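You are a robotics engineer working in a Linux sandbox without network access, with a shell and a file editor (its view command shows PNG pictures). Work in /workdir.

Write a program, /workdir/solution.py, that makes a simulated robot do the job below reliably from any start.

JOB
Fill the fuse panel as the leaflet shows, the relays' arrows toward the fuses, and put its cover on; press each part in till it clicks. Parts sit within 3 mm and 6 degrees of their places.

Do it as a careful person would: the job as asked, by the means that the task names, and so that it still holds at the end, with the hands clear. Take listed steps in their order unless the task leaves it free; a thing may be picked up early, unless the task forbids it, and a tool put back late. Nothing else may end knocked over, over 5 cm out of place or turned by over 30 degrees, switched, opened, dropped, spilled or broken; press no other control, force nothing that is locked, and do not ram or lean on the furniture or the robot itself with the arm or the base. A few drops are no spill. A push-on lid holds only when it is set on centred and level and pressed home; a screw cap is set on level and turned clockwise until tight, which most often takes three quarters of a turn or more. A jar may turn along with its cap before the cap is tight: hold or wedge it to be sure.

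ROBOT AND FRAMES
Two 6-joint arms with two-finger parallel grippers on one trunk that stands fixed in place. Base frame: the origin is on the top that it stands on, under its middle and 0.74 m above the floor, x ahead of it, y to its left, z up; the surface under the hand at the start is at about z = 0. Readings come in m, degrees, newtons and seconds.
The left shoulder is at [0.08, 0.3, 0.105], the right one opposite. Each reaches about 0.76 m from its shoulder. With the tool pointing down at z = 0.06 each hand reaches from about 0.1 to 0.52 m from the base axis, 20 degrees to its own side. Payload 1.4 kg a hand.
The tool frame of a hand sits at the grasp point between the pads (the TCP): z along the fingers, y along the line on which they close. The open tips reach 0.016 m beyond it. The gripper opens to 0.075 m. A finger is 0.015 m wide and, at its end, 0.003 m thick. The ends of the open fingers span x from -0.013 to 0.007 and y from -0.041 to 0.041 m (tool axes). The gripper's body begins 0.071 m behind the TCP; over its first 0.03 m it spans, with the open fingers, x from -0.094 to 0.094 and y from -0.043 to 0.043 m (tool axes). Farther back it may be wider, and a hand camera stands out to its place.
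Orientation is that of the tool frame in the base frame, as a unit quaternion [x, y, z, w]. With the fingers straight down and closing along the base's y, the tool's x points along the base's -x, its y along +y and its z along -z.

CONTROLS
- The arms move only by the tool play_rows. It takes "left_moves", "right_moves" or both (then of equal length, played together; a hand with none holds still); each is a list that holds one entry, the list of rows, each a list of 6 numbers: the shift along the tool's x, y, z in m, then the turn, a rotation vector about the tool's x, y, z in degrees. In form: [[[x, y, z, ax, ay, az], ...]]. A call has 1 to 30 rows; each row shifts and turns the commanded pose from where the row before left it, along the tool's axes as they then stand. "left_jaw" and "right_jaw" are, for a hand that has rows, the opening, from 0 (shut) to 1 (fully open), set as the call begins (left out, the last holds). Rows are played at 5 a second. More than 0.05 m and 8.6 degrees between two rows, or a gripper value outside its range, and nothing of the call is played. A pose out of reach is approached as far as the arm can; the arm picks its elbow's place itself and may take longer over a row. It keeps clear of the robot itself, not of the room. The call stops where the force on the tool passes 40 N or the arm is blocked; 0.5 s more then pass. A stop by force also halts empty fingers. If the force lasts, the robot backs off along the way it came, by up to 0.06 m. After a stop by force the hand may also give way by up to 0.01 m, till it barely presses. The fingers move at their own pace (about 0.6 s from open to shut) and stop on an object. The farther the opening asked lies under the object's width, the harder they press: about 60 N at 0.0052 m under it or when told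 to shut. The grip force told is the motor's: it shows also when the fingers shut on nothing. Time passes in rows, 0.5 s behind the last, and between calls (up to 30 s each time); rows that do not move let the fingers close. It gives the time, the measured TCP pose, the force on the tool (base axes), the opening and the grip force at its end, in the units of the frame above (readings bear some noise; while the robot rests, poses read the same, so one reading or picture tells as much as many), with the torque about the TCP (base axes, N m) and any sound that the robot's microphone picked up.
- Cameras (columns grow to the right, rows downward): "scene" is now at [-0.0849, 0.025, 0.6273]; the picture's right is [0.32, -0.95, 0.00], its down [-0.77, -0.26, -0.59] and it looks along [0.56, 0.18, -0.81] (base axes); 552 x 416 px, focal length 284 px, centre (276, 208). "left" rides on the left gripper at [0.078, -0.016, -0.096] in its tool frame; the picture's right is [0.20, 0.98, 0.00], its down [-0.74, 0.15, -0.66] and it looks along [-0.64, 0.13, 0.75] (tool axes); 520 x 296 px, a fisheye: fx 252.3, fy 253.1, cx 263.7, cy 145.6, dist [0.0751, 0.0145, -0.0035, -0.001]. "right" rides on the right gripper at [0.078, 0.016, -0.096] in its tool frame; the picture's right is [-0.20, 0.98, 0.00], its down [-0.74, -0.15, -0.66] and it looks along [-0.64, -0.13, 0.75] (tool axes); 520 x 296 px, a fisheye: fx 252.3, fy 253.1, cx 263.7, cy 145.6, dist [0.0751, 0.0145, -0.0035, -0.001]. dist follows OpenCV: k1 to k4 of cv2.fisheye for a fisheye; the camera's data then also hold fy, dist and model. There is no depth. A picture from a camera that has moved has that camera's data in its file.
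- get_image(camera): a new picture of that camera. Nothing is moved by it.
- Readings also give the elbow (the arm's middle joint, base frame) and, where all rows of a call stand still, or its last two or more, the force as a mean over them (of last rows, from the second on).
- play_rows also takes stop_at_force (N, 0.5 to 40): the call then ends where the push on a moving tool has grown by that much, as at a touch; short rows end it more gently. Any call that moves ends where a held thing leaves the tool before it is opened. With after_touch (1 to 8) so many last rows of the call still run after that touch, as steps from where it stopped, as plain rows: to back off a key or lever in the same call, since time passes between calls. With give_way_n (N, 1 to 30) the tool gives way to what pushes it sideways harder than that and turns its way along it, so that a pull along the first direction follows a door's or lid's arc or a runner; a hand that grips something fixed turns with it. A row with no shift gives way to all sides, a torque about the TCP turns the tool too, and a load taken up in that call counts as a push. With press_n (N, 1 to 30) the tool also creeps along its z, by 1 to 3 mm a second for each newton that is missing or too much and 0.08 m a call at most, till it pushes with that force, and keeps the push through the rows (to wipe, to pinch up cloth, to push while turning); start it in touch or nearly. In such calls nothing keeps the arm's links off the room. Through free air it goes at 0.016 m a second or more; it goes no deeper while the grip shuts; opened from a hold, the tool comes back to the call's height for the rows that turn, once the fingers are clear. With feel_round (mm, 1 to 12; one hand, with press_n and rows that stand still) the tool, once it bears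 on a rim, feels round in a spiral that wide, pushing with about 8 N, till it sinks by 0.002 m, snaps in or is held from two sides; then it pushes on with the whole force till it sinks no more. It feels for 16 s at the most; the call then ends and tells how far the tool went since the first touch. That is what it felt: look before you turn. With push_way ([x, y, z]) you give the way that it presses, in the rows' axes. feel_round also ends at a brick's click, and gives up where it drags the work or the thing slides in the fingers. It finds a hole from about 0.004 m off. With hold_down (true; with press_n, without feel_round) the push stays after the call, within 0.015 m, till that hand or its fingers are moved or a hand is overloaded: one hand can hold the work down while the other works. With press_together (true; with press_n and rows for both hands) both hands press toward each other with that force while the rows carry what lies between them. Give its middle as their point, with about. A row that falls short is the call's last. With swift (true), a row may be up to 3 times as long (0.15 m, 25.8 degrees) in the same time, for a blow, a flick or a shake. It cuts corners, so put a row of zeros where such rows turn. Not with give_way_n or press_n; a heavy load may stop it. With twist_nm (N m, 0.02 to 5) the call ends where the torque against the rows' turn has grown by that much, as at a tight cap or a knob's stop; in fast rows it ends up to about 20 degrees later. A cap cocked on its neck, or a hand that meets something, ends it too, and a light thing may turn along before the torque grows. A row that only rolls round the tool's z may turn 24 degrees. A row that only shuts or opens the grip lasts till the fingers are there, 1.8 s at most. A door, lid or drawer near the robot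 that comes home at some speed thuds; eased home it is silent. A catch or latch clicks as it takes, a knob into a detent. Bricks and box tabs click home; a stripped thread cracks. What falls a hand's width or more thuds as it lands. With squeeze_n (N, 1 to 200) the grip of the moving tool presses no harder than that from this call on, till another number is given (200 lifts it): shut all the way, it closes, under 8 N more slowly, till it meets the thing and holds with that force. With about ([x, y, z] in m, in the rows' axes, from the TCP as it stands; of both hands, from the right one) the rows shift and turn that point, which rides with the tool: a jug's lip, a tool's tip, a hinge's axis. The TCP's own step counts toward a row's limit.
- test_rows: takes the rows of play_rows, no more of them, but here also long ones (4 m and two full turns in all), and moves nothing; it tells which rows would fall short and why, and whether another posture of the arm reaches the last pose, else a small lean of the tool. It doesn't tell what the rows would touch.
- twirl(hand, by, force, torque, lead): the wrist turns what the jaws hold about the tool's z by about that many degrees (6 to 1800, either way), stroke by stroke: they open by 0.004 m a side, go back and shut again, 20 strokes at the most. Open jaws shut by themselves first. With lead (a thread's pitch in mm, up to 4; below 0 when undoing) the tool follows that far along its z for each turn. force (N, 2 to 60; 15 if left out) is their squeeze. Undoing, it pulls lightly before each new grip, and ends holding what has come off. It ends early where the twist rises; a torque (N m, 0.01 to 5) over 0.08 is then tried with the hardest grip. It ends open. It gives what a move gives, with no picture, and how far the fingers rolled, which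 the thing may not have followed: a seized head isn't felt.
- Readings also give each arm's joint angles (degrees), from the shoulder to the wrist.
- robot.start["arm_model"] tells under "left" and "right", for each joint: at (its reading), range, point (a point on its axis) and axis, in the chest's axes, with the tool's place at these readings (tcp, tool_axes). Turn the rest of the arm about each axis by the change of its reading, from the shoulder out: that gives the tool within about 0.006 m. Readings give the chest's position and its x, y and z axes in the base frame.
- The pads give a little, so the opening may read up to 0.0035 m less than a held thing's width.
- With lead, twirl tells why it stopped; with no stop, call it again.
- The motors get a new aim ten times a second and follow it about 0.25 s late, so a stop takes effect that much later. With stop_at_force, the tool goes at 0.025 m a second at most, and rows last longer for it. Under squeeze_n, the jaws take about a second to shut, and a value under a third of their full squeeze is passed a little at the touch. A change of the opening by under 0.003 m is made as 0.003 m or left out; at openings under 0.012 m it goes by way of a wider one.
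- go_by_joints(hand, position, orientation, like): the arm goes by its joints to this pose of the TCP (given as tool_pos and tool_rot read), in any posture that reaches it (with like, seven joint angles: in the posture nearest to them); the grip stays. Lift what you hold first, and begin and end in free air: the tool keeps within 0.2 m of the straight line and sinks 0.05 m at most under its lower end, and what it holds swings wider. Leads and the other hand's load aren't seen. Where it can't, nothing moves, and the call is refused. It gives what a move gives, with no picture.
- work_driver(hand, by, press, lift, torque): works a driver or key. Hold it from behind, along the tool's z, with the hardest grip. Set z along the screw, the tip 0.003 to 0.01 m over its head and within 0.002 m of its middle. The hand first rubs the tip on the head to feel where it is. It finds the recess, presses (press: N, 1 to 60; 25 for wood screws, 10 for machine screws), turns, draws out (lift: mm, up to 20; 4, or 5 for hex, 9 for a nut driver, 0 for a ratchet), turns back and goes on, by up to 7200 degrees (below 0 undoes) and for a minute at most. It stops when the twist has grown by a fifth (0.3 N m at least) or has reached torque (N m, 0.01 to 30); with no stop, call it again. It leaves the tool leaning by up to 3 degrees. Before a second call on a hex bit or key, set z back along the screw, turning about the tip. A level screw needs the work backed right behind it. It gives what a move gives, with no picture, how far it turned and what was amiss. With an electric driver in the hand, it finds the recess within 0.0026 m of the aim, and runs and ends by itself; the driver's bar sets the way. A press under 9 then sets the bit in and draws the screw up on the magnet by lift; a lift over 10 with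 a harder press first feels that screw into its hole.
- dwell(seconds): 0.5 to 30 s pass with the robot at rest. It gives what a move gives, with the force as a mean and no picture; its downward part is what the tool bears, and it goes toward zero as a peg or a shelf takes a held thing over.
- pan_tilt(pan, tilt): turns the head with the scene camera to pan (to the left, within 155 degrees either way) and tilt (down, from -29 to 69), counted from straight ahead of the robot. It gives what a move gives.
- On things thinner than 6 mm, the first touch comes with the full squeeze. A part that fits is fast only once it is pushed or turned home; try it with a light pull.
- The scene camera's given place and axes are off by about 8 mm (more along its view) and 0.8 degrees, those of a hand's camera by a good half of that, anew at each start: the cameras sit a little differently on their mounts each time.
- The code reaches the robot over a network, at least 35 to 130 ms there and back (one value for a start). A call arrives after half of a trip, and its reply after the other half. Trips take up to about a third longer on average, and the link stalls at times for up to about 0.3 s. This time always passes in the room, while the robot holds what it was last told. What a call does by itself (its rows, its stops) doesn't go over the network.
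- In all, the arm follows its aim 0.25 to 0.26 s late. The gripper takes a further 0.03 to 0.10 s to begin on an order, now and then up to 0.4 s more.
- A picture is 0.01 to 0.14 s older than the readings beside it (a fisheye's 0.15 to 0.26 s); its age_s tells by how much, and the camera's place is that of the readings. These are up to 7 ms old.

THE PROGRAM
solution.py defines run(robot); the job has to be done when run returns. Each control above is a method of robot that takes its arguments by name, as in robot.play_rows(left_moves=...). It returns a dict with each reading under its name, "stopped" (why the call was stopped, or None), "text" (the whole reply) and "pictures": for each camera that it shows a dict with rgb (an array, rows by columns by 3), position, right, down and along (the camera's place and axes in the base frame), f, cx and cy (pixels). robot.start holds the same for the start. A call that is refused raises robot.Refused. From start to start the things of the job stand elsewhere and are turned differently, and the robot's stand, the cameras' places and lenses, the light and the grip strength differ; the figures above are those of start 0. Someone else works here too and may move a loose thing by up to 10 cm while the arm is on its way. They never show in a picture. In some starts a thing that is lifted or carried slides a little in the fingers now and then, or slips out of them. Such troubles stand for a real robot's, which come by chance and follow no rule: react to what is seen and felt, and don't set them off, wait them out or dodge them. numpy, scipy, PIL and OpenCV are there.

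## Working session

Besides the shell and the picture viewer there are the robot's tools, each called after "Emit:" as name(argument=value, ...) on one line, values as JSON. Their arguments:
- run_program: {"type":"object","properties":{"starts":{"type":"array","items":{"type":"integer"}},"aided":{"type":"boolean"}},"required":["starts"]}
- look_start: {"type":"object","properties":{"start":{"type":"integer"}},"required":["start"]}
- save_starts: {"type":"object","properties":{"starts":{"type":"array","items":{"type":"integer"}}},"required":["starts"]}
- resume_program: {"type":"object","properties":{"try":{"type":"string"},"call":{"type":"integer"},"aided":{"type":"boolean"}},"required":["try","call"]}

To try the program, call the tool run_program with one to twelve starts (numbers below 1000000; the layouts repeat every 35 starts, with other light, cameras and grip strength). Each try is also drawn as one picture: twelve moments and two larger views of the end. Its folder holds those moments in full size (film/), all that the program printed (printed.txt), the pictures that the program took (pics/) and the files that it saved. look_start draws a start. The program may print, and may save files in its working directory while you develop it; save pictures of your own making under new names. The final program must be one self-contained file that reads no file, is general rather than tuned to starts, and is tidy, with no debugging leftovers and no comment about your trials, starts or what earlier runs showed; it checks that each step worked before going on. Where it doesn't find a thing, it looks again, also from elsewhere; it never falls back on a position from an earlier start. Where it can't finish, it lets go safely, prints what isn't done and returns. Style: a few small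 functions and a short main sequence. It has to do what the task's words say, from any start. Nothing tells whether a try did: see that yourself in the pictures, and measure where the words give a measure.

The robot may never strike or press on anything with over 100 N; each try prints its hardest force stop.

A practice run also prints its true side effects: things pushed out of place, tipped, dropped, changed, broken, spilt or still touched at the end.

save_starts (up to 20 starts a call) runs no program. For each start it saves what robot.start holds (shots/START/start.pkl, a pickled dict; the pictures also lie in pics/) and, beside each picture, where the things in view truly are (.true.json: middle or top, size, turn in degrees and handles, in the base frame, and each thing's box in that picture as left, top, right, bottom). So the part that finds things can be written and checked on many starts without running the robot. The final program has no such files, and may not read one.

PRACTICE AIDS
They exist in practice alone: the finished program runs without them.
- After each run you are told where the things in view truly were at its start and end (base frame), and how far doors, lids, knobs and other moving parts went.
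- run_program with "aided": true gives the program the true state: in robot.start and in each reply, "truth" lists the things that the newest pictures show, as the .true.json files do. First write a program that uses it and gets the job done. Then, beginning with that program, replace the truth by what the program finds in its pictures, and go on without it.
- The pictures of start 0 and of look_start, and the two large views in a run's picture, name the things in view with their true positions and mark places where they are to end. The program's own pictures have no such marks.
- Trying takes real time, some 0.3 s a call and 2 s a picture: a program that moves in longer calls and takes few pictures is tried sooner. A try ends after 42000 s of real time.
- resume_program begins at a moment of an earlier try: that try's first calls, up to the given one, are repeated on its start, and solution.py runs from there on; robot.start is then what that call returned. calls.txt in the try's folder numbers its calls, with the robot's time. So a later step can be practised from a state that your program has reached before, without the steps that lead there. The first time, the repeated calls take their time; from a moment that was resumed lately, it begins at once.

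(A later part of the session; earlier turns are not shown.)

```bash
cd /workdir; cat src/50_room.py src/60_survey.py
```

```text
# ---------------------------------------------------------------- keeping clear

# Sections of a finger in millimetres: z, then its span along x and its thickness.
FINGER = np.array([[-71, -90, 8, 20], [-55, -60, 10, 26], [-40, -45, 10, 22], [-20, -32, 8, 13],
                   [-10, -25, 7.5, 8.5], [0, -18, 7, 6], [16, -6, 6, 3]])
FINGER_LEVELS = (16, 12, 8, 4, 0, -5, -10, -20, -30, -40, -50, -60, -71)
HAND_BOXES = [Box.spanning((-94, 8), (-43, 43), (-87, -71)), Box.spanning((0, 96), (-30, 30), (-118, -84))]
POLE = [Box.spanning((-75, 10), (-40, 40), (0, 700)), Box.spanning((-85, 25), (-55, 55), (0, 40))]
# The panel's body, its screw ears, its plug and the cable to the plug.
PANEL_BOXES = [Box.spanning((-86, 86), (-111, 111), (-40, 3)), Box.spanning((-12, 12), (-130, 130), (-40, -34)),
               Box.spanning((115, 141), (71, 112), (-40, -14)), Box.spanning((86, 128), (42, 71), (-40, -14))]
BASE_BOXES = [Box.spanning((-50, 50), (-50, 50), (0, 160)), Box.spanning((-45, 45), (-105, 105), (0, 8))]


def finger_section(z):
    return [np.interp(z, FINGER[:, 0], FINGER[:, i]) for i in (1, 2, 3)]


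def hand_points(opening):
    """Points on the fingers, the gripper's body and the camera, in the tool frame."""
    points = []
    for z in FINGER_LEVELS:
        low, high, thick = finger_section(z)
        xs = np.linspace(low, high, int((high - low) / (6 if z > -12 else 16)) + 2)
        inner = opening / MM / 2
        points.append(grid(xs, (-inner - thick, -inner, inner, inner + thick), [z]) * MM)
    shell = grid((-1, -0.5, 0, 0.5, 1), (-1, 0, 1), (-1, 1))
    return np.concatenate(points + [place(box.frame, shell * box.half) for box in HAND_BOXES])


def hand_boxes(opening):
    boxes = list(HAND_BOXES)
    for near, far in zip(FINGER_LEVELS, FINGER_LEVELS[1:]):
        low, high, thick = finger_section((near + far) / 2)
        boxes += [Box.spanning((low, high), side * (opening / MM / 2 + np.array([0, thick])), (far, near)) for side in (-1, 1)]
    return boxes


# Balls that cover the links: the joint that carries them, their place and their radius.
ARM_BALLS = ([(0, (0, 0, 35), 48), (0, (10, 0, 100), 55)] + [(1, (0, 0, z), 45) for z in (60, 110, 160, 210, 264)]
             + [(2, (x, 0, 60), 38) for x in (20, 70, 120, 170, 210)] + [(3, (0, 0, 0), 45), (4, (0, 0, 0), 45)]
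             + [(5, (0, 0, -35), 36), (5, (0, 0, -65), 36)])
BALL_RADII = np.array([radius for _, _, radius in ARM_BALLS]) * MM


def arm_balls(frames):
    return np.concatenate([place(frames[joint], [np.array(spot) * MM]) for joint, spot, _ in ARM_BALLS], -2)


def gap_to(boxes, points, radii=0):
    """The least distance from each set of points to the boxes, counted up to 5 cm."""
    gaps = np.full(points.shape[:-2], 0.05)
    middle = points.mean(-2)
    extent = (norm(points - middle[..., None, :]) + radii).max(-1)
    for box in boxes:
        near = box.distance(middle) - extent < gaps
        gaps[near] = np.minimum(gaps[near], (box.distance(points[near]) - radii).min(-1))
    return gaps


def ball_gap(points, radii, balls, ball_radii):
    return ((norm(points[..., :, None, :] - balls[..., None, :, :]) - ball_radii).min(-1) - radii).min(-1)


class Room:
    """What is known of the table, and how to move over it without touching anything."""

    def __init__(self, robot):
        self.robot = robot
        self.arms = [Arm(robot, 'left'), Arm(robot, 'right')]
        self.panel = self.table = self.lost = None
        self.furniture = []
        self.loose, self.seated, self.setbacks = [], {}, []
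        self.random = np.random.default_rng(0)

    def other(self, arm):
        return self.arms[arm is self.arms[0]]

    def things(self):
        return self.loose + list(self.seated.values())

    def setbacks_at(self, spot):
        return sum(norm((spot - other)[:2]) < 22 * MM for other in self.setbacks)

    def fixed(self):
        panel = [] if self.panel is None else [box.at(self.panel) for box in PANEL_BOXES]
        return POLE + panel + self.furniture + [box.at(pose(arm.base)) for arm in self.arms for box in BASE_BOXES]

    def boxes(self, skip=None):
        return self.fixed() + [box for thing in self.things() if thing is not skip for box in thing.boxes]

    def gap(self, arm, q, opening=None, skip=None, alone=False, loaded=True):
        """How near the arm comes to anything in each of these postures."""
        frames = arm.chain(q)
        shape = hand_points(arm.opening if opening is None else opening)
        if arm.load and loaded:
            shape = np.concatenate([shape] + [box.corners() for box in arm.load.boxes])
        hand, balls, boxes = place(frames[-1], shape), arm_balls(frames), self.boxes(skip)
        gaps = [gap_to(boxes, hand), (hand[..., 2] + 4 * MM * (shape[:, 2] > 0)).min(-1), gap_to(boxes, balls[:, 5:], BALL_RADII[5:]),
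                (balls[:, 5:, 2] - BALL_RADII[5:]).min(-1), ball_gap(hand[:, ::5], 0.01, balls[:, :7], BALL_RADII[:7])]
        if not alone:
            other = self.other(arm)
            theirs = arm_balls(other.chain(other.q))
            gaps += [ball_gap(balls, BALL_RADII, theirs, BALL_RADII), ball_gap(hand[:, ::5], 0, theirs, BALL_RADII),
                     gap_to([box.at(other.tool) for box in hand_boxes(other.opening) + (other.load.boxes if other.load else [])], hand)]
        return np.min(gaps, 0)

    def routes(self, arm, goal, wanted):
        """Lists of postures that lead to the goal with room to spare, the shortest first."""
        start = arm.q
        ends = np.array([start, goal])
        end_gaps, end_spots = self.gap(arm, ends), arm.tool_at(ends)[:, :3, 3]

        def free(a, b):
            path = glide(a, b, 2.5 * DEG)
            away = norm(arm.tool_at(path)[:, None, :3, 3] - end_spots)
            return (self.gap(arm, path) >= np.minimum(wanted, (end_gaps - 2 * MM + 0.2 * away).min(-1))).all()

        if free(start, goal):
            yield [start, goal]
        for spread in (8, 20, 45):
            shares = self.random.uniform(-0.1, 1.1, (150, 1)).clip(0, 1)
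            vias = start + shares * (goal - start) + (self.random.normal(0, 1, (150, 6)) - [0, 1, 0.5, 0, 0, 0]) * spread * DEG
            again, room = arm.solve(arm.tool_at(vias))
            vias = vias[(room > 0) & (norm(again - vias) < 1e-3)]
            vias = sorted(vias[self.gap(arm, vias) > wanted], key=lambda q: norm(q - start) + norm(q - goal))[:25]
            firsts = []
            for via in vias:
                if free(start, via):
                    if free(via, goal):
                        yield [start, via, goal]
                        break
                    firsts.append(via)
            lasts = [via for via in vias if free(via, goal)]
            yield from itertools.islice(([start, a, b, goal] for a in firsts[:5] for b in lasts[:5] if free(a, b)), 1)

    def reach(self, arm, goal, opening=None, wanted=25 * MM, onward=np.zeros((0, 6))):
        """Move to a posture if there is a free way to it and from it onward; tell whether there was."""
        for stops in itertools.islice(self.routes(arm, goal, wanted), 3):
            arm.anchor()
            path = np.concatenate([glide(a, b) for a, b in zip(stops, stops[1:])])
            objection = arm.objection(np.r_[path, onward])
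            if not objection:
                with contextlib.suppress(OutOfReach):
                    arm.follow(path, opening)
                return np.abs(arm.q - goal).max() < 3 * DEG
            if 'no clear posture' in objection:
                break
        return False

    def travel(self, arm, goal, opening=None):
        if not any(self.reach(arm, goal, opening, wanted * MM) for wanted in (25, 15, 8)):
            raise Trouble(f'no free way for the {arm.name} arm')

    def park(self, arm):
        aside = np.array([75 * arm.side, -8, -5, -25, 0, 0]) * DEG
        if np.abs(arm.q - aside).max() > 8 * DEG:
            self.travel(arm, aside)

    def viewpoints(self, arm, target, distances, count=3000):
        """Random postures in which the hand's camera has the target in clear view beside the fingertips."""
        toward = unit(self.random.normal(0, 0.55, (count, 3)) * [1, 1, 0] - Z)
        across = unit(np.cross(toward, self.random.normal(0, 1, (count, 3))))
        rays = pose(target - toward * self.random.uniform(*distances, (count, 1)),
                    np.stack([across, np.cross(toward, across), toward], -1))
        tools = rays @ spin(X, self.random.uniform(-20, -12, count) * DEG) @ inv(arm.eye)
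        q, room = arm.solve(tools)
        return q[room > 4 * DEG]

    def sharpness(self, arm, q, spots, opening):
        """For each posture and spot, the pixels per millimetre of table that the hand's camera gives; 0 if it is hidden."""
        lens = View(arm.lens, arm.eye)
        rays = lens.rays(grid(range(0, lens.rgb.shape[0], 4), range(0, lens.rgb.shape[1], 4))[:, ::-1])
        free = np.all([np.isinf(entry(box, arm.eye[:3, 3], rays)) for box in hand_boxes(opening)], 0)
        free = cv2.erode(free.reshape(lens.rgb.shape[0] // 4, -1).astype(np.float32), np.ones((7, 7)), borderValue=0)
        eyes = arm.tool_at(q) @ arm.eye
        rays = spots - eyes[:, None, :3, 3]
        seen = sample(free, lens.project(rays @ eyes[:, :3, :3]) / 4) > 0.5
        for box in self.fixed():
            seen &= entry(box, eyes[:, None, :3, 3], rays) > 1
        return seen * -unit(rays)[..., 2] * lens.focal[0] * MM / norm(rays)

    def look(self, arm):
        """A picture of the hand's camera, with boxes around the parts of the robot that may show in it."""
        view = arm.look()
        view.screens = list(POLE)
        for one in self.arms:
            view.screens += [box.at(one.tool) for box in hand_boxes(one.opening)] + [box.at(pose(one.base)) for box in BASE_BOXES]
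            view.screens += [Box(pose(ball), np.full(3, 0.8 * radius)) for ball, radius in zip(arm_balls(one.chain(one.q)), BALL_RADII)]
        return view

    def observe(self, arm, skip=None):
        """The evidence of a new picture, with all that is known to stand in the way."""
        return Evidence(self.look(arm), self.boxes(skip))


def sweep(room, arm, spots):
    """Views of a hand's camera that together show as many of these spots as it can see."""
    room.park(room.other(arm))
    choices = room.viewpoints(arm, spots[room.random.integers(len(spots), size=6000)], (0.2, 0.32), 6000)[:700]
    choices = choices[room.gap(arm, choices, 0) > 0.035]
    worth, best, views = ramp(room.sharpness(arm, choices, spots, 0), 0.45, 0.95), np.zeros(len(spots)), []
    while len(choices):
        gains = np.maximum(worth - best, 0).sum(1)
        if gains.max() < 0.012 * len(spots):
            break
        pick = np.argmax(gains / (1 + 0.1 * norm(choices - arm.q)))
        if room.reach(arm, choices[pick], 0, 0.03):
            views.append(room.look(arm))
            best = np.maximum(best, worth[pick])
        worth[pick] = 0
    return views


def learn_arm(room, arm, count=9):
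    """Look at the panel's labels from varied postures to learn the flaws of an arm."""
    room.park(room.other(arm))
    middle = place(room.panel, [LABELS.mean(0)])[0]
    choices = room.viewpoints(arm, middle, (0.16, 0.27))[:400]
    gaps, tried = room.gap(arm, choices, 0), []
    eyes = arm.tool_at(choices) @ arm.eye
    quality = -norm(eyes[:, :3, 3] - middle) / 0.1 - 3 * unit(middle - eyes[:, :3, 3])[:, 2]
    while len(arm.sightings) < count and len(tried) < 2 * count:
        unsure = len(arm.sightings) < 3
        novelty = np.min([norm(choices - q) for q in tried], 0) if tried else 0
        goal = choices[np.argmax(np.where(gaps > (0.045 if unsure else 0.03), quality + 2 * novelty, -9))]
        tried.append(goal)
        if room.reach(arm, goal, 0, 0.04 if unsure else 0.025):
            sight(room, arm, unsure)
    if len(arm.sightings) < 5:
        raise Trouble(f'the {arm.name} camera cannot make out the panel')


def sight(room, arm, rough=False):
    """Take a picture of the panel and learn from it. Gives the view, placed by the labels, or None."""
    view = arm.look()
    if not sight_panel(view, room.panel, rough):
        return None
    arm.sightings.append((arm.read, arm.way, inv(view.frame) @ room.panel))
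    room.panel, before = calibrate(room.arms, room.panel), room.panel
    view.frame = room.panel @ inv(before) @ view.frame
    return view


# ---------------------------------------------------------------- finding things

CELL = 2.5 * MM
CELLS = grid(np.arange(-48, 312) * CELL, np.arange(-310, 311) * CELL, [0]).reshape(360, 621, 3)


def overlay(evidence, points, names):
    """Maps of the table: for each name the mean over the views that show a point, and last their weight."""
    sums = np.zeros((len(names) + 1,) + points.shape[:-1], np.float32)
    for one in evidence:
        rough = one.view.shows(one.view.pixels(points[::8, ::8]), -20) & (norm(points[::8, ::8] - one.eye) < 0.45)
        if rough.any():
            area = tuple(slice(max(8 * index.min() - 8, 0), 8 * index.max() + 8) for index in np.nonzero(rough))
            pixels, seen = one.in_sight(points[area])
            weight = seen * (0.04 * (one.eye[2] - points[area][..., 2]).clip(0) / norm(one.eye - points[area]) ** 3) ** 2
            sums[(slice(None),) + area] += [weight * one.read(name, pixels) for name in names] + [weight]
    return [*(sums[:-1] / (sums[-1] + 1e-5)), sums[-1]]


def match_outline(chart, half, region, yaws):
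    """Where in a region of a map a rectangle stands out most from its surroundings; gives its frame and how clearly."""
    offsets, cells = grid(*[np.arange(-48, 49) * 2 * CELL] * 2, [0]), CELLS[::2, ::2]
    allowed, best = region.distance(cells) < 0.05, (np.eye(4), -1)
    for yaw in yaws:
        away = Box(spin(Z, yaw), np.append(half[:2], 1)).distance(offsets).reshape(97, 97)
        inside, ring = (away < 0) & (away > -0.04), (away > 0) & (away < 0.02)
        scores = allowed * cv2.filter2D(np.float32(chart[::2, ::2]), -1, inside / inside.sum() - ring / ring.sum())
        if scores.max() > best[1]:
            best = (pose(cells.reshape(-1, 3)[scores.argmax()], turn(Z, yaw)), scores.max())
    return best


def nearest_views(evidence, point, count):
    """The views that show a point best."""
    around = point + grid(*[(-0.02, 0, 0.02)] * 2, [0])[None]
    worth = [one.in_sight(around)[1].mean() ** 3 * (one.eye - point)[2] / norm(one.eye - point) ** 3 for one in evidence]
    return [evidence[i] for i in np.argsort(worth)[::-1][:count] if worth[i] > 0]


def footprint(box):
    """Which cells of the map lie under a box."""
    mask = np.zeros(CELLS.shape[:2], np.uint8)
    corners = (box.corners() - CELLS[0, 0])[:, 1::-1] / CELL
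    return cv2.fillConvexPoly(mask, cv2.convexHull(np.int32(corners * 16)), 1, shift=4) > 0


def plain_chart(evidence, level, known):
    """A map of what is neither bare table nor coloured nor one of the known boxes."""
    plain, weight = overlay(evidence, CELLS + level * Z, ['plain'])
    return np.where(weight > 1e-3, plain, 0.5) * ~np.any([footprint(Box(box.frame, box.half + 8 * MM)) for box in known], 0)


def find_block(evidence, chart, kind, region, yaws):
    """A tray or the cover, lying on the table somewhere in a region."""
    frame, clear = match_outline(chart, SHAPES[kind].half, region, yaws)
    thing = Thing(kind, frame @ pose(SHAPES[kind].length * Z) @ HEAD_UP)
    for spread in (8, 3):
        thing.frame = refine(nearest_views(evidence, thing.middle, 6), thing, thing.frame, (spread, spread, 0, 0, 0, spread / 2))[0]
    return thing if clear > 0.3 else None


def find_furniture(room, evidence):
    """Boxes around the leaflet and the trays."""
    chart = plain_chart(evidence, 0, room.fixed()) * (place(inv(room.panel), CELLS)[..., 0] > 0.15)
    foot, clear = match_outline(chart, np.array([0.04, 0.19]), Box.spanning((200, 300), (-50, 300), (-40, -40)).at(room.panel), np.arange(-20, 21, 2) * DEG)
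    foot = foot @ pose(-0.04 * X)
    boxes = [Box.spanning((0, 300), (-205, 205), (0, 60)).at(foot), Box.spanning((0, 80), (-205, 205), (0, 290)).at(foot @ spin(Y, 27 * DEG))]
    chart = plain_chart(evidence, 10 * MM, room.fixed())
    for kind, x, y in (('fuse tray', -10, 290), ('relay tray', -80, -305)):
        tray = find_block(evidence, chart, kind, Box.spanning((x, x), (y, y), (-40, -40)).at(room.panel), np.arange(-12, 13, 4) * DEG)
        boxes += tray.boxes if tray else []
    return boxes


def find_cover(room, evidence):
    region = Box.spanning((-100, 300), (-500, -100), (-40, -40)).at(room.panel)
    return find_block(evidence, plain_chart(evidence, 15 * MM, room.fixed()), 'cover', region, np.arange(-90, 90, 4) * DEG)


def find_table(room, evidence):
    """Which cells of the map lie on the table and within reach."""
    bare, weight = overlay(evidence, CELLS, ['bare'])
    bare = cv2.morphologyEx(np.uint8((bare > 0.7) & (weight > 1e-3)), cv2.MORPH_OPEN, np.ones((15, 15)))
    near = Box.spanning((-250, 200), (-450, 450), (0, 1)).at(room.panel)
    _, patches = cv2.connectedComponents(bare | footprint(near))
    ours = patches == patches[footprint(near)][0]
    hull = cv2.fillConvexPoly(np.zeros_like(bare), cv2.convexHull(cv2.findNonZero(np.uint8(ours))), 1) > 0
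    return hull & np.any([norm(CELLS - arm.base) < 0.64 for arm in room.arms], 0)


def fit_part(evidence, kind, spot, level):
    """The part at rest on a level that best explains one view around a spot."""
    thing, shape = Thing(kind, None), SHAPES[kind]
    # On a side, on the next side, on its head, and upright.
    rests = [(spin(Y, 90 * DEG), shape.half[0]), (spin(X, 90 * DEG), shape.half[1]), (np.eye(4), shape.half[2]),
             (HEAD_UP, shape.half[2] if level else shape.length - shape.half[2])]
    trials, fits = grid(*[np.arange(-7, 8, 3.5) * MM] * 2, np.arange(24) * 15 * DEG), []
    for rest, height in rests:
        middle = (level + height) * Z + evidence.view.on_level(evidence.view.pixels(spot), level + height) * [1, 1, 0]
        frames = pose(middle + trials * [1, 1, 0], turn(Z, trials[:, 2])) @ rest @ inv(shape.boxes[0].frame)
        scores = agreement([evidence], thing, frames).reshape(-1, 24)
        fits += [(scores[:, yaw].max(), frames[24 * scores[:, yaw].argmax() + yaw]) for yaw in range(24)
                 if scores[:, yaw].max() >= scores[:, [yaw - 1, (yaw + 1) % 24]].max()]
    fits = [refine([evidence], thing, frame, (2.5, 2.5, 0, 0, 0, 6), rounds=6, count=60) for _, frame in sorted(fits, key=lambda f: -f[0])[:8]]
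    thing.frame, thing.score = max(fits, key=lambda f: f[1])
    thing.likeness = likeness([evidence], thing)
    if shape is RELAY:
        thing.kind = relay_kind(evidence, thing)
    return thing


def fit_leaning(evidence, thing):
    """Let a part take any attitude, if that explains several views much better than a rest does."""
    random, body = np.random.default_rng(0), inv(thing.shape.boxes[0].frame)
    middle = thing.middle
    trials = pose(middle + random.normal(0, 4 * MM, (6000, 3)), Rotation.random(6000, random_state=0).as_matrix()) @ body
    scores = np.concatenate([agreement(evidence, thing, frames) for frames in np.split(trials, 6)])
    fits = [refine(evidence, thing, frame, (3, 3, 3, 12, 12, 12), rounds=8) for frame in [thing.frame, *trials[np.argsort(-scores)[:9]]]]
    frame, score = refine(evidence, thing, max(fits, key=lambda f: f[1])[0], (2, 2, 2, 5, 5, 5))
    resting, least = refine(evidence, thing, thing.frame, (2, 2, 1, 0, 0, 4))
    thing.frame = frame if score > least + 0.15 * abs(least) else resting


def relay_kind(evidence, thing):
    """Grey or white, by how light a relay's upper face is against the table around it."""
    spots, outward = thing.shape.faces
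    upper = place(thing.frame, spots)[np.argsort(-outward @ thing.frame[2, :3])[:4]]
    angles = np.arange(24) * 15 * DEG
    pixels, seen = evidence.in_sight((thing.middle * [1, 1, 0] + 0.045 * turn(Z, angles) @ X)[None])
    bare = seen * evidence.read('bare', pixels) > 0.5
    table = np.median(evidence.read('light', pixels)[bare]) if bare.sum() > 3 else 0.45
    return 'white' if np.median(evidence.read('light', evidence.view.pixels(upper[None]))) > 1.12 * table else 'grey'


def family(kind):
    return 'grey' if kind == 'white' else kind


def find_parts(room, evidence, area=True):
    """Add to the room the missing parts that the views show in an area of the map."""
    levels = np.zeros(CELLS.shape[:2])
    for box in room.fixed():
        levels = np.maximum(levels, footprint(box) * (box.frame[2, 3] + box.half[2]))
    offsets = norm(grid(*[np.arange(-12, 13) * CELL] * 2)).reshape(25, 25)
    disc, ring = (np.float32(mask / mask.sum()) for mask in (offsets < 9 * MM, (offsets > 24 * MM) & (offsets < 30 * MM)))
    *charts, weight = overlay(evidence, CELLS + (levels + 8 * MM)[..., None] * Z, list(TONES))
    charts = dict(zip(TONES, charts), grey=overlay(evidence, CELLS + (levels + 22 * MM)[..., None] * Z, ['pale'])[0])
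    free = room.table & area & (cv2.dilate(levels, np.ones((9, 9))) < 0.05) & (weight > 1e-3)
    for kind, chart in charts.items():
        count = sum(family(socket.kind) == kind for socket in SOCKETS) - sum(family(thing.kind) == kind for thing in room.things())
        scores, fits = free * cv2.filter2D(np.float32(chart), -1, disc - ring), []
        for box in [thing.boxes[0] for thing in room.things()] + [PANEL_BOXES[2].at(room.panel)] * (kind == 'grey'):
            scores *= ~footprint(Box(box.frame, box.half + 5 * MM))
        while scores.max() > 0.2 and sum(thing.likeness > 0.95 for thing in fits) < count > (len(fits) - 3) / 2:
            cell = np.unravel_index(scores.argmax(), scores.shape)
            blob = (norm(CELLS - CELLS[cell]) < 17 * MM) * chart
            spot = (blob[..., None] * CELLS).sum((0, 1)) / blob.sum() + (levels[cell] + (22 if kind == 'grey' else 8) * MM) * Z
            tries = []
            for view in nearest_views(evidence, spot, 3):
                if not any(thing.likeness > 0.95 for thing in tries):
                    tries.append(fit_part(view, kind, spot, levels[cell]))
            if tries:
                fits.append(max(tries, key=lambda thing: thing.score))
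                fits[-1].score *= scores[cell] / (1 + room.setbacks_at(spot))
                scores *= ~footprint(Box(fits[-1].boxes[0].frame, fits[-1].shape.half + 6 * MM))
            scores *= norm(CELLS - CELLS[cell]) > 14 * MM
        room.loose += [thing for thing in sorted(fits, key=lambda thing: -thing.score) if thing.likeness > 0.62][:count]


def inspect(room, thing):
    """Look closely at a part and its neighbours. Gives the part as it is seen now, or None if it is not there."""
    spot, thorough = thing.middle, room.setbacks_at(thing.middle) > 0
    arm = min(room.arms, key=lambda one: norm(one.base - spot))
    room.park(room.other(arm))
    choices = room.viewpoints(arm, spot, (0.14, 0.2), 5000)[:500]
    choices = choices[room.gap(arm, choices, 0) > 0.025]
    sharp = room.sharpness(arm, choices, spot + grid(*[(-0.018, 0, 0.018)] * 2, [0.008]), 0)
    worth = 4 * (sharp > 0).mean(1) + sharp.max(1) - 0.1 * norm(choices - arm.q)
    bearings, evidence = unit((arm.tool_at(choices) @ arm.eye)[:, :3, 3] - spot), []
    for _ in range(8):
        pick = worth.argmax()
        reached = room.reach(arm, choices[pick], 0, 0.02)
        worth -= 2 * ramp(bearings @ bearings[pick], 0.8 if reached else 0.97, 1)
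        if not reached:
            continue
        view = room.look(arm)
        if thorough:
            sight_panel(view, room.panel, False)
        evidence.append(Evidence(view, room.fixed() + [box for other in room.things() if norm(other.middle - spot) > 0.06 for box in other.boxes]))
        shown = [other for other in room.loose if other.kind != 'cover' and (other is thing or norm(other.middle - spot) < 0.06 and nearest_views(evidence, other.middle, 1))]
        room.loose = [other for other in room.loose if other not in shown]
        find_parts(room, evidence, norm(CELLS - spot) < 0.07)
        room.loose += [other for other in shown if norm(other.middle - spot) > 0.02 and other is not thing
                       and not any(norm(new.middle - other.middle) < 0.02 for new in room.loose)]
        near = [other for other in room.loose if family(other.kind) == family(thing.kind) and norm((other.middle - spot)[:2]) < 0.025]
        thing = min(near, key=lambda other: norm(other.middle - spot), default=thing)
        if len(evidence) == 3 or near and not thorough and thing.likeness > (0.8 if thing.shape is RELAY else 1):
            break
    if thing not in room.loose:
        return None
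    if len(evidence) > 1:
        fit_leaning(evidence, thing)
    return thing


def search(room, kind, spot=None):
    """Sweep the table for a missing part, first around the spot where it may have got to."""
    spots = CELLS[::10, ::10][room.table[::10, ::10]] + 0.01 * Z
    spots = spots[gap_to(room.fixed(), spots[:, None]) > 0]
    areas = [norm((spots - spot)[:, :2]) < 0.15] if spot is not None else []
    for area in areas + [spots[:, 1] > -0.01, spots[:, 1] < 0.01]:
        arm = min(room.arms, key=lambda one: norm(one.base - spots[area].mean(0)))
        views = sweep(room, arm, spots[area])
        find_parts(room, [Evidence(view, room.boxes()) for view in views])
        if any(family(thing.kind) == family(kind) for thing in room.loose):
            return
```

```bash
cd /workdir; cat src/70_holds.py src/80_job.py
```

```text
# ---------------------------------------------------------------- how to hold a part

# Tool axes, in a part's frame, for fingers that close along its x, y or z.
ACROSS = np.array([spin(Z, 90 * DEG), np.eye(4), spin(X, 90 * DEG)])
POCKET_DEPTH = 6 * MM
APPROACH = 40 * MM


@dataclass(eq=False)
class Hold:
    """The tool's pose in a thing's frame, with the thing's width between the pads and the opening to come with."""
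    frame: np.ndarray
    width: float
    opening: float
    cost: float = 0
    socket: Socket = None


def behind(tool, distance):
    return tool @ pose(np.multiply.outer(distance, -Z))


def closing_axis(hold_frame):
    return np.abs(hold_frame[:3, 1]).argmax()


def seats(room, socket):
    """The frames that a part may have when it is home in its socket."""
    shape = SHAPES[socket.kind]
    frame = room.panel @ pose(socket.mouth + (2 * shape.half[2] - POCKET_DEPTH) * Z) @ HEAD_UP
    return [frame] if shape is RELAY else [frame @ spin(Z, side * 90 * DEG) for side in (-1, 1)]


def way_in(room, arm, socket, hold, graze=1 * MM):
    """The seat that the arm reaches best with this hold, and how much room its joints have on the way down."""
    options = []
    for seat in seats(room, socket):
        q, spare = arm.solve(pose(np.outer([0, 20 * MM, 42 * MM], Z)) @ seat @ hold.frame)
        clear = spare.min() > 0 and room.gap(arm, q, hold.width + 7 * MM, alone=True, loaded=False).min() > -graze
        options.append((seat, spare.min() if clear else -1))
    return max(options, key=lambda option: option[1])


def head_holds(room, arm, row, kind):
    """The holds from the head with which the arm can set a part into an open socket of a row, the best first."""
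    half, holds = SHAPES[kind].half, []
    sockets = [socket for socket in row if socket.kind == kind and socket not in room.seated]
    for socket, axis, flip, lean in itertools.product(sockets, (0, 1), (0, np.pi), (0, -10, 10, -20, 20, -30, 30)):
        frame = pose((9 - abs(lean) / 15) * MM * Z) @ ACROSS[axis] @ spin(Y, lean * DEG) @ spin(Z, flip) @ pose(-TIP * Z)
        hold = Hold(frame, 2 * half[axis], 2 * half[axis] + 16 * MM, socket=socket)
        spare = way_in(room, arm, socket, hold)[1]
        if spare > 4 * DEG:
            hold.cost = (lean / 22) ** 2 + ramp(spare, 14 * DEG, 4 * DEG)
            holds.append(hold)
    return sorted(holds, key=lambda hold: hold.cost)


def passes(shape, giver, holds):
    """The first of these holds that a second hand can take while a first one, at this pose in the part's frame, has it."""
    axis = closing_axis(giver)
    if axis == 2:
        return None
    boxes = [box.at(giver) for extra in (0, 16 * MM) for box in hand_boxes(2 * shape.half[axis] + extra)]
    for hold in holds:
        if closing_axis(hold.frame) != axis:
            points = np.concatenate([hand_points(hold.width), hand_points(hold.opening)])
            if gap_to(boxes, place(behind(hold.frame, np.array([0, 0.015, 0.03])), points)).min() > 2.5 * MM:
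                return hold
    return None


def side_holds(thing, rich):
    """Holds that come at a resting part from above; the rich choice also has askew and off-centre ones."""
    shape, holds = thing.shape, []
    options = grid(np.arange(24) * 15, (0, 180), (0, -12, 12)[:1 + 2 * rich], (0, -6, 6)[:1 + 2 * rich], (0.67, 0.35, 0, -0.4), (16, 7))
    lean, flip, roll, slide, share, slack = (options * [DEG, DEG, DEG, MM, 1, MM]).T
    for axis in range(3):
        width, aim = (shape.length, shape.length / 2) if axis == 2 else (2 * shape.half[axis], 1.2 * shape.half[2])
        axes = ACROSS[axis] @ spin(Y, lean) @ spin(Z, flip)
        extent = (shape.half / (np.abs(axes[:, :3, 2]) + 1e-9)).min(-1)
        frames = pose(aim * Z) @ axes @ pose(np.outer(slide, X) + np.outer(share * extent, Z)) @ spin(X, roll) @ pose(-TIP * Z)
        tools = thing.frame @ frames
        tips = place(tools, grid((-6 * MM, 6 * MM), (-width / 2 - 8 * MM, width / 2 + 8 * MM), [TIP]))
        tilt, overlap = np.arccos(np.clip(-tools[:, 2, 2], -1, 1)), extent * (1 + share)
        costs = ((tilt / (30 * DEG)) ** 2 + np.abs(roll) / (8 * DEG) + np.abs(slide) / (6 * MM) + 0.8 * (slack < 10 * MM)
                 + 4 * ramp(overlap, 8 * MM, 2 * MM) ** 2 + np.abs(overlap - 17 * MM) / 0.05 + (axis == 2))
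        holds += [Hold(frames[i], width, width + slack[i], costs[i]) for i in np.flatnonzero((tilt < 50 * DEG) & (tips[..., 2].min(-1) > 0.9 * MM))]
    return holds


def rate_holds(room, thing, holds):
    """The arms and holds with which a thing can be reached, with costs that grow where it is tight, the best first."""
    rated = []
    for arm, opening in itertools.product(room.arms, {hold.opening for hold in holds}):
        some = [hold for hold in holds if hold.opening == opening]
        tools = thing.frame @ np.array([hold.frame for hold in some])
        q, spare = arm.solve(behind(tools[:, None], np.array([0, 0.4, 1]) * APPROACH))
        spare = spare.min(1)
        for stage in range(3):
            alive = spare > 2 * DEG
            gaps = np.full(len(some), 1.) if stage == 0 else gaps
            gaps[alive] = np.minimum(gaps[alive], room.gap(arm, q[alive, stage], opening, thing, alone=True))
            spare[gaps < -1 * MM] = 0
        costs = 8 * ramp(gaps, 6 * MM, -1 * MM) ** 2 + 2 * ramp(spare, 12 * DEG, 2 * DEG) ** 2
        rated += [(some[i].cost + costs[i], arm, some[i]) for i in np.flatnonzero(spare > 2 * DEG)]
    return sorted(rated, key=lambda option: option[0])


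def plan_pick(room, thing, takers):
    """Arms and holds for picking a part, the best first. One that allows a handover is worth some trouble."""
    rolls = [spin(Z, k * 90 * DEG) for k in range(4 if thing.shape is RELAY else 1)]
    for rich in (False, True):
        rated, plans = rate_holds(room, thing, side_holds(thing, rich)), []
        for cost, arm, hold in rated[:150]:
            if plans and cost > min(plan[0] for plan in plans) + 0.7:
                break
            onward = [passes(thing.shape, roll @ hold.frame, takers[room.other(arm)]) for roll in rolls]
            plans.append((cost + (min(max(one.cost for one in onward), 3) if all(onward) else 3.5), arm, hold))
        if rated and rated[0][0] < 2.5:
            break
    noise = room.random.uniform(0, min(room.setbacks_at(thing.middle), 2), len(plans))
    return [plans[i][1:] for i in np.argsort([plan[0] for plan in plans] + noise)]


def plan_meeting(room, giver, hold):
    """Postures of the giver in which the other arm can take the part with this hold, the best first."""
    taker, count = room.other(giver), 30000
    parts = pose(room.random.uniform((0.1, -0.13, 0.07), (0.32, 0.13, 0.19), (count, 3)), Rotation.random(count, room.random).as_matrix())
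    spare = np.full(count, 25 * DEG)
    for arm, frame, distance in [(giver, inv(giver.load.frame), 0), (taker, hold.frame, 0), (giver, inv(giver.load.frame), 0.05), (taker, hold.frame, 0.05)]:
        spare = np.minimum(spare, arm.solve(parts @ behind(frame, distance))[1])
        parts, spare = parts[spare > 8 * DEG], spare[spare > 8 * DEG]
    spots = parts[:, :3, 3]
    worth = 2 * spare - 3 * spots[:, 2] + 6 * np.minimum(PANEL_BOXES[0].at(room.panel).distance(spots * [1, 1, 0]).clip(0), 0.06)
    parts = parts[np.argsort(-worth)[:150]]
    mine, theirs = giver.solve(parts @ inv(giver.load.frame))[0], taker.solve(parts @ hold.frame)[0]
    gaps = np.min([room.gap(giver, mine, 0.04, alone=True), room.gap(taker, theirs, 0.04, alone=True),
                   room.gap(taker, taker.solve(parts @ behind(hold.frame, 0.05))[0], 0.04, alone=True),
                   ball_gap(arm_balls(giver.chain(mine)), BALL_RADII, arm_balls(taker.chain(theirs)), BALL_RADII)], 0)
    return mine[gaps > 0.025]


def plan_lay(room, arm, giver):
    """Tool poses that lay the held part on free table where the giver can pick it from above, the best first."""
    load, count = arm.load, 4000
    sides = load.frame[:3, :2 if load.shape is RELAY else 1].T
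    side = max([*sides, *-sides], key=lambda axis: axis[2] - 0.3 * abs(axis[1]))
    down = turn(unit(np.cross(Z, side) + 1e-9 * Y), min(np.arccos(np.clip(side[2], -1, 1)), 38 * DEG)) @ Z
    attitude = pose(axes=Rotation.align_vectors([-Z], [down])[0].as_matrix())
    lowest = place(attitude, np.concatenate([hand_points(arm.opening + 12 * MM)] + [box.corners() for box in load.boxes]))[:, 2].min()
    spots = room.random.uniform((0.08, -0.4, 1.5 * MM - lowest), (0.45, 0.4, 1.5 * MM - lowest), (count, 3))
    tools = pose(spots, turn(Z, room.random.uniform(-np.pi, np.pi, count))) @ attitude
    parts = tools @ load.frame
    middles = place(parts, [load.shape.half * Z]) * [1, 1, 0] + 5 * MM * Z
    facing = heading(parts[:, :3, 2] - 0.3 * tools[:, :3, 2])
    picks = pose(middles[:, 0] + 0.03 * Z, turn(Z, facing)) @ HEAD_UP
    q, spare = arm.solve(behind(tools[:, None], np.array([0, APPROACH])))
    spare = np.minimum(spare.min(1), giver.solve(picks)[1])
    space = np.min([box.distance(middles[:, 0]) for box in room.boxes()], 0)
    worth = np.minimum(spare, 20 * DEG) / (20 * DEG) + np.minimum(space, 0.065) / 0.02 - 2 * np.abs(spots[:, 1] - 0.1 * giver.side)
    best = np.argsort(-np.where((spare > 4 * DEG) & (space > 0.03), worth, -9))[:60]
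    gaps = np.minimum(*(room.gap(arm, q[best, stage], arm.opening + 12 * MM, alone=True) for stage in (0, 1)))
    return tools[best[(gaps > 4 * MM) & (spare[best] > 4 * DEG) & (space[best] > 0.03)]]


# ---------------------------------------------------------------- handling parts

def arrive(room, arm, tool, opening=None, hover=None):
    """Go to a pose from which the tool can move straight on to the given one; tell whether there was a way."""
    hover = behind(tool, APPROACH) if hover is None else hover
    with contextlib.suppress(OutOfReach):
        onward = arm.line(tool, start=hover)
        if any(room.reach(arm, arm.solve(hover)[0], opening, wanted * MM, onward) for wanted in (25, 10)):
            arm.anchor()
            return True
    return False


def squared(load):
    """The frame of a held thing once the pads have centred it and turned it square to them."""
    axis = closing_axis(inv(load.frame))
    middle = (load.shape.length / 2 if axis == 2 else 0.012) * Z
    normal = load.frame[:3, axis]
    axes = Rotation.align_vectors([np.sign(normal[1]) * Y], [normal])[0].as_matrix() @ load.frame[:3, :3]
    return pose(place(load.frame, [middle])[0] * [1, 0, 1], axes) @ pose(-middle)


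def clasp(arm, thing, hold):
    """Shut the fingers on a thing, and check by their opening that they have it."""
    arm.grip(0)
    if not -5 * MM < arm.opening - hold.width < 3 * MM and (closing_axis(hold.frame) < 2 or arm.opening < 15 * MM):
        arm.grip(hold.opening)
        raise Trouble(f'the {arm.name} hand missed the {thing.kind} part')
    arm.load = Thing(thing.kind, inv(arm.tool) @ thing.frame)
    arm.load.frame = squared(arm.load)


def release(arm, slack):
    arm.load = None
    arm.grip(arm.opening + slack)


def check_load(arm):
    if arm.opening < 2 * arm.load.shape.half.min() - 5 * MM:
        raise Trouble(f'the {arm.load.kind} part slipped from the {arm.name} hand')


def pick(room, thing, plans):
    """Take a thing from where it rests by the first plan that an arm finds a way for; gives that arm."""
    for arm, hold in plans[:15]:
        room.park(room.other(arm))
        if arrive(room, arm, thing.frame @ hold.frame, hold.opening):
            break
    else:
        raise Trouble(f'no hand can get at the {thing.kind} part')
    evidence = [room.observe(arm, thing)]
    thing.frame = refine(evidence, thing, thing.frame, (3, 3, 1, 0, 0, 5))[0]
    log('pre', thing.kind, arm.name, closing_axis(hold.frame), 'tilt', int(np.arccos(-(thing.frame @ hold.frame)[2, 2].clip(-1, 1)) / DEG), 'open', hold.opening * 1000, 'q', round(likeness(evidence, thing), 2)); shot('pre', evidence[0], thing)  #DEV
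    if likeness(evidence, thing) < 0.45:
        raise Trouble(f'the {thing.kind} part is not where it was')
    tool = thing.frame @ hold.frame
    arm.settle(behind(tool, 2 * thing.shape.half[0] + 4 * MM))
    arm.move(tool, 4 * MM)
    log('down', (inv(tool) @ arm.tool)[:3, 3] * 1000)  #DEV
    if norm(arm.tool[:3, 3] - tool[:3, 3]) > 5 * MM:
        raise Trouble(f'the {arm.name} hand met something on its way to the {thing.kind} part')
    clasp(arm, thing, hold)
    room.loose.remove(thing)
    arm.back_off(APPROACH * unit(Z - tool[:3, 2]))
    check_load(arm)
    return arm


def lay_down(room, arm, giver):
    """Lay the held part flat on free table."""
    room.park(room.other(arm))
    tool = next((tool for tool in plan_lay(room, arm, giver)[:6] if arrive(room, arm, tool)), None)
    if tool is None:
        raise Trouble('there is no free place to lay a part down')
    arm.move(tool, 5 * MM)
    check_load(arm)
    room.loose.append(Thing(arm.load.kind, arm.tool @ arm.load.frame))
    room.lost = room.loose[-1].middle
    log('laid', room.loose[-1].middle * 1000)  #DEV
    release(arm, 14 * MM)
    arm.back_off(-APPROACH * tool[:3, 2])


def read_head(evidence, thing):
    """Turn a relay's frame to its arrow, and tell its kind by whether its print is lighter or darker than its head."""
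    view, frames = evidence.view, thing.frame @ spin(Z, np.arange(4) * 90 * DEG)
    heads = np.log(5 + np.array([view.flatten(view.rgb, frame, (11 * MM, 11 * MM), 0.5 * MM) for frame in frames]).clip(0))
    redness = (heads[..., 0] - heads[..., 1])[:, 29:38, 18:27].mean((1, 2))
    log('head', redness - np.median(redness)) if redness.max() - np.median(redness) < 0.25 else 0  #DEV
    if redness.max() - np.median(redness) < 0.1:
        return False
    thing.frame, bands = frames[redness.argmax()], heads[redness.argmax(), :, 4:-4, 1].mean(1)
    contrast = bands[8:15].mean() - (bands[:3].mean() + bands[20:23].mean()) / 2
    log('print', contrast, thing.kind)  #DEV
    thing.kind = 'grey' if contrast > 0 else 'white'
    return True


def sight_part(room, arm, holder, thing, shift, pivot):
    """Correct the pose of a held part by a hand's camera. It may have shifted (mm) and pivoted (degrees) between the pads."""
    evidence, across = Evidence(room.look(arm)), 0.4 if arm is holder else 0.8
    thing.frame = refine([evidence], thing, thing.frame, (shift, across, shift, 0.4, pivot, 0.4), holder.tool[:3, :3])[0]
    thing.likeness = likeness([evidence], thing)
    shot('part', evidence, thing)  #DEV
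    return evidence


def hand_over(room, giver, row):
    """Let the other hand take the held part by its head. Gives the socket that it can be set into then, or None."""
    taker = room.other(giver)
    holds = head_holds(room, taker, row, giver.load.kind)
    for _ in range(4):
        hold = passes(giver.load.shape, inv(squared(giver.load)), holds)
        room.park(taker)
        if hold is None or not any(room.reach(giver, q) for q in plan_meeting(room, giver, hold)[:4]):
            return None
        check_load(giver)
        thing = Thing(giver.load.kind, giver.tool @ giver.load.frame)
        if not arrive(room, taker, thing.frame @ hold.frame, hold.opening):
            continue
        before = thing.frame  #DEV
        evidence = sight_part(room, taker, giver, thing, 3, 6)
        if thing.shape is RELAY and not read_head(evidence, thing):
            continue
        log('offered', untwist(inv(before) @ thing.frame) / np.repeat([MM, DEG], 3), round(thing.likeness, 2), 'lean', int(np.arccos(hold.frame[2, 2].clip(-1, 1)) / DEG), thing.middle * 1000)  #DEV
        if thing.kind != giver.load.kind:
            holds = head_holds(room, taker, row, thing.kind)
        giver.load = Thing(thing.kind, inv(giver.tool) @ thing.frame)
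        at_hand = [one for one in holds if norm(untwist(inv(taker.tool) @ thing.frame @ one.frame)[3:]) < 40 * DEG]
        hold = passes(thing.shape, inv(squared(giver.load)), at_hand)
        if hold:
            break
    else:
        return None
    taker.settle(behind(thing.frame @ hold.frame, 15 * MM))
    sight_part(room, taker, giver, thing, 1.2, 2)
    taker.move(thing.frame @ hold.frame, 4 * MM)
    clasp(taker, thing, hold)
    release(giver, 16 * MM)
    giver.back_off(-0.05 * giver.tool[:3, 2])
    room.park(giver)
    return hold.socket


def sight_load(room, arm):
    """Measure anew how a part sits in the hand."""
    thing = Thing(arm.load.kind, arm.tool @ arm.load.frame)
    sight_part(room, arm, arm, thing, 1.2, 1.2)
    log('load', untwist(inv(arm.load.frame) @ inv(arm.tool) @ thing.frame) / np.repeat([MM, DEG], 3), round(thing.likeness, 2))  #DEV
    arm.load.frame = inv(arm.tool) @ thing.frame


def seen_offset(room, arm, view):
    """The correction that takes poses at the panel to where this arm, as it stands, has to reckon them."""
    tool, eye, offset = arm.tool, view.frame, np.eye(4)
    corners = place(room.panel @ pose(LABELS), grid((-4, 4), (-10, 10), [0]) * MM) - eye[:3, 3]
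    screens = view.screens + [box for thing in room.things() for box in thing.boxes]
    screens += [box.at(tool) for box in arm.load.boxes] if arm.load else []
    clear = np.all([entry(box, eye[:3, 3], corners).min(-1) > 1 for box in screens], 0)
    for reach, least in ((8 * MM, 0.66), (2 * MM, 0.75)):
        found, spots = read_labels(view, offset @ room.panel, reach, least)
        if not clear[found].any():
            break
        points, spots = place(room.panel, LABELS[found[clear[found]]]), spots[clear[found]]

        def misses(steps):
            errors = view.pixels(place(tool @ twist(steps) @ inv(tool), points)) - spots
            return np.concatenate([errors.reshape(len(steps), -1) / 0.4, steps / np.repeat([3 * MM, 0.6 * DEG], 3)], 1)

        step = fit(misses, np.zeros(6), np.full(6, 1e-5), 10)
        offset = tool @ twist(step) @ inv(tool)
        log('labels', found[clear[found]], 'rms', np.sqrt((misses(step[None])[0, :-6] ** 2).mean()).round(2) * 0.4, step / np.repeat([MM, DEG], 3)) if reach < 3 * MM else 0  #DEV
    return offset


def seen_miss(room, arm, seat):
    """How far the end of the held thing is from its seat, in the seat's axes, and the arm's offset."""
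    offset, end = seen_offset(room, arm, room.look(arm)), pose(arm.load.shape.length * Z)
    return (inv(offset @ seat @ end) @ arm.tool @ arm.load.frame @ end)[:3, 3], offset


def along_row(shape):
    """The axes of a part that lie along its row of sockets and across it."""
    return (X, Y) if shape is FUSE else (Y, X)


def gauge(room, arm, seat):
    """Touch the panel beside the pocket with the blades, to learn how far the held part is from the camera. Gives the arm's offset."""
    shape, grip = arm.load.shape, inv(arm.load.frame)
    top, tip = 2 * shape.half[2] - shape.length - POCKET_DEPTH, place(arm.load.frame, [shape.length * Z])[0]
    aside = 10.5 * MM * along_row(shape)[0]
    aside = max((aside, -aside), key=lambda shift: room.gap(arm, arm.solve(seat @ pose([shift + top * Z]) @ grip)[0], loaded=False)[0])
    arm.move(seat @ pose(aside + (top - 8 * MM) * Z) @ grip, 5 * MM)
    arm.lean(seat @ pose(aside + np.outer(top + np.array([-5, -2, 1, 3, 4, 4]) * MM, Z)) @ grip, tip, np.outer([0, 0, 1, 2, 3, 3], -Z))
    miss, offset = seen_miss(room, arm, seat)
    ray = unit(tip - arm.eye[:3, 3])
    shift = np.clip((top - miss[2]) / (ray @ arm.load.frame[:3, 2]), -8 * MM, 8 * MM)
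    log('gauge', miss * 1000, 'shift', shift * 1000)  #DEV
    arm.load.frame = pose(shift * ray) @ arm.load.frame
    return offset


def engage(room, arm, seat):
    """Rub the blades lightly over the pocket's floor till they drop into their slits. Gives the tool pose for the seat, or None."""
    offset = gauge(room, arm, seat)
    shape, grip = arm.load.shape, inv(arm.load.frame)
    floor, tip = 2 * shape.half[2] - shape.length, place(arm.load.frame, [shape.length * Z])[0]
    (along, across), phase = along_row(shape), np.linspace(-0.2, 1.12, 30)
    stroke, drift = np.sin(np.outer((4, 2), np.pi * phase.clip(0, 1)))
    shifts = (np.outer(2.5 * stroke, along) + np.outer(1.2 * drift, across) + np.outer(np.interp(phase, (-0.2, 0), (-7, 1.5)), Z)) * MM
    forces = np.outer(3 * stroke, along) + np.outer(np.interp(phase, (-0.08, 0, 1, 1.05), (0, 2.5, 2.5, 7)), Z)
    for aside in np.array([0, 2, -2, 0.7]) * MM:
        spot = seat @ pose(aside * across + floor * Z)
        above = offset @ spot @ pose(-13 * MM * Z) @ grip
        arm.follow(np.r_[arm.line(pose((above - arm.tool)[2, 3] * Z) @ arm.tool, 4 * MM), arm.solve(np.array([above] * 2))[0]])
        arm.anchor()
        offset = seen_miss(room, arm, seat)[1]
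        arm.settle(offset @ spot @ pose(-9 * MM * Z) @ grip)
        arm.lean(offset @ spot @ pose(shifts) @ grip, tip, forces @ seat[:3, :3].T)
        miss = seen_miss(room, arm, seat)[0]
        log('rub', aside * 1000, miss * 1000)  #DEV
        if miss[2] > floor + 3 * MM:
            return offset @ seat @ pose(miss * [0.7, 0.7, 0]) @ grip
    return None


def press(arm, home, point, forces):
    """Push a point of the tool straight down, harder and harder, until it clicks; then ease off."""
    rocking = 1.5 * turn(Z, np.arange(8) * 60 * DEG) @ X * (np.arange(8) < 6)[:, None]
    for before, force in zip((6,) + forces, forces):
        clicked = arm.lean(home, point, rocking - np.outer(np.interp(range(8), (0, 3), (before, force)), Z))
        if clicked:
            break
    log('pressed', clicked, force, 'F', arm.reply[arm.name + '_wrist_force'][2], arm.robot.t)  #DEV
    arm.lean(home, point, np.outer((force / 2, 0, 0), -Z))
    arm.anchor()
    return clicked


def insert(room, arm, socket):
    """Set the held part into its socket and press it till it clicks; tell whether it is home."""
    hold = Hold(inv(arm.load.frame), arm.opening, arm.opening)
    seat, spare = way_in(room, arm, socket, hold, 2.5 * MM)
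    if spare < 0 or not arrive(room, arm, seat @ hold.frame, hover=pose(42 * MM * Z) @ seat @ hold.frame):
        log('no way in', spare)  #DEV
        return False
    for _ in range(3):
        check_load(arm)
        sight_load(room, arm)
        home = engage(room, arm, seat)
        if home is not None and press(arm, home, place(arm.load.frame, [arm.load.shape.length * Z])[0], (12, 18, 23, 27, 31, 35)):
            log('home', seen_miss(room, arm, seat)[0] * 1000)  #DEV
            room.seated[socket] = Thing(socket.kind, seat)
            release(arm, 9 * MM)
            arm.back_off(0.035 * Z)
            return True
        log('stuck', seen_miss(room, arm, seat)[0] * 1000)  #DEV
        arm.move(pose(42 * MM * Z) @ seat @ inv(arm.load.frame), 6 * MM)
        arm.anchor()
    return False


def recover(room):
    """After a mishap: draw the hands back, lay down what they still hold, and forget what they have lost."""
    for arm in room.arms:
        if arm.load:
            arm.grip(0)
            if arm.opening < 4 * MM:
                room.lost, arm.load = arm.tool[:3, 3], None
        if room.gap(arm, arm.q[None])[0] < 15 * MM:
            arm.back_off(-APPROACH * arm.tool[:3, 2])
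    for arm in room.arms:
        if arm.load:
            lay_down(room, arm, arm)


def fill(room, row):
    """One try at bringing a part to a socket of a row. It may end with the part laid down where it is easier to take."""
    kinds = [socket.kind for socket in row if socket not in room.seated]
    parts = [thing for thing in room.loose if family(thing.kind) in map(family, kinds)]
    if not parts:
        return search(room, kinds[0], room.lost)
    thing = min(parts, key=lambda one: room.setbacks_at(one.middle) + norm(one.middle - room.lost))
    room.lost = thing.middle
    thing = inspect(room, thing)
    log('inspected', thing and (thing.kind, thing.middle * 1000, thing.frame[2, :3], round(float(thing.likeness), 2)), room.robot.t)  #DEV
    if thing is None:
        raise Trouble('a part is not where it was')
    thing.kind = thing.kind if thing.kind in kinds else kinds[0]
    takers = {arm: head_holds(room, arm, row, thing.kind) for arm in room.arms}
    giver = pick(room, thing, plan_pick(room, thing, takers))
    socket = hand_over(room, giver, row)
    arm = room.other(giver) if socket else giver
    if not (socket and insert(room, arm, socket)):
        setter = max(room.arms, key=lambda one: sum(np.exp(-hold.cost) for hold in head_holds(room, one, row, arm.load.kind)))
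        lay_down(room, arm, room.other(setter))
```

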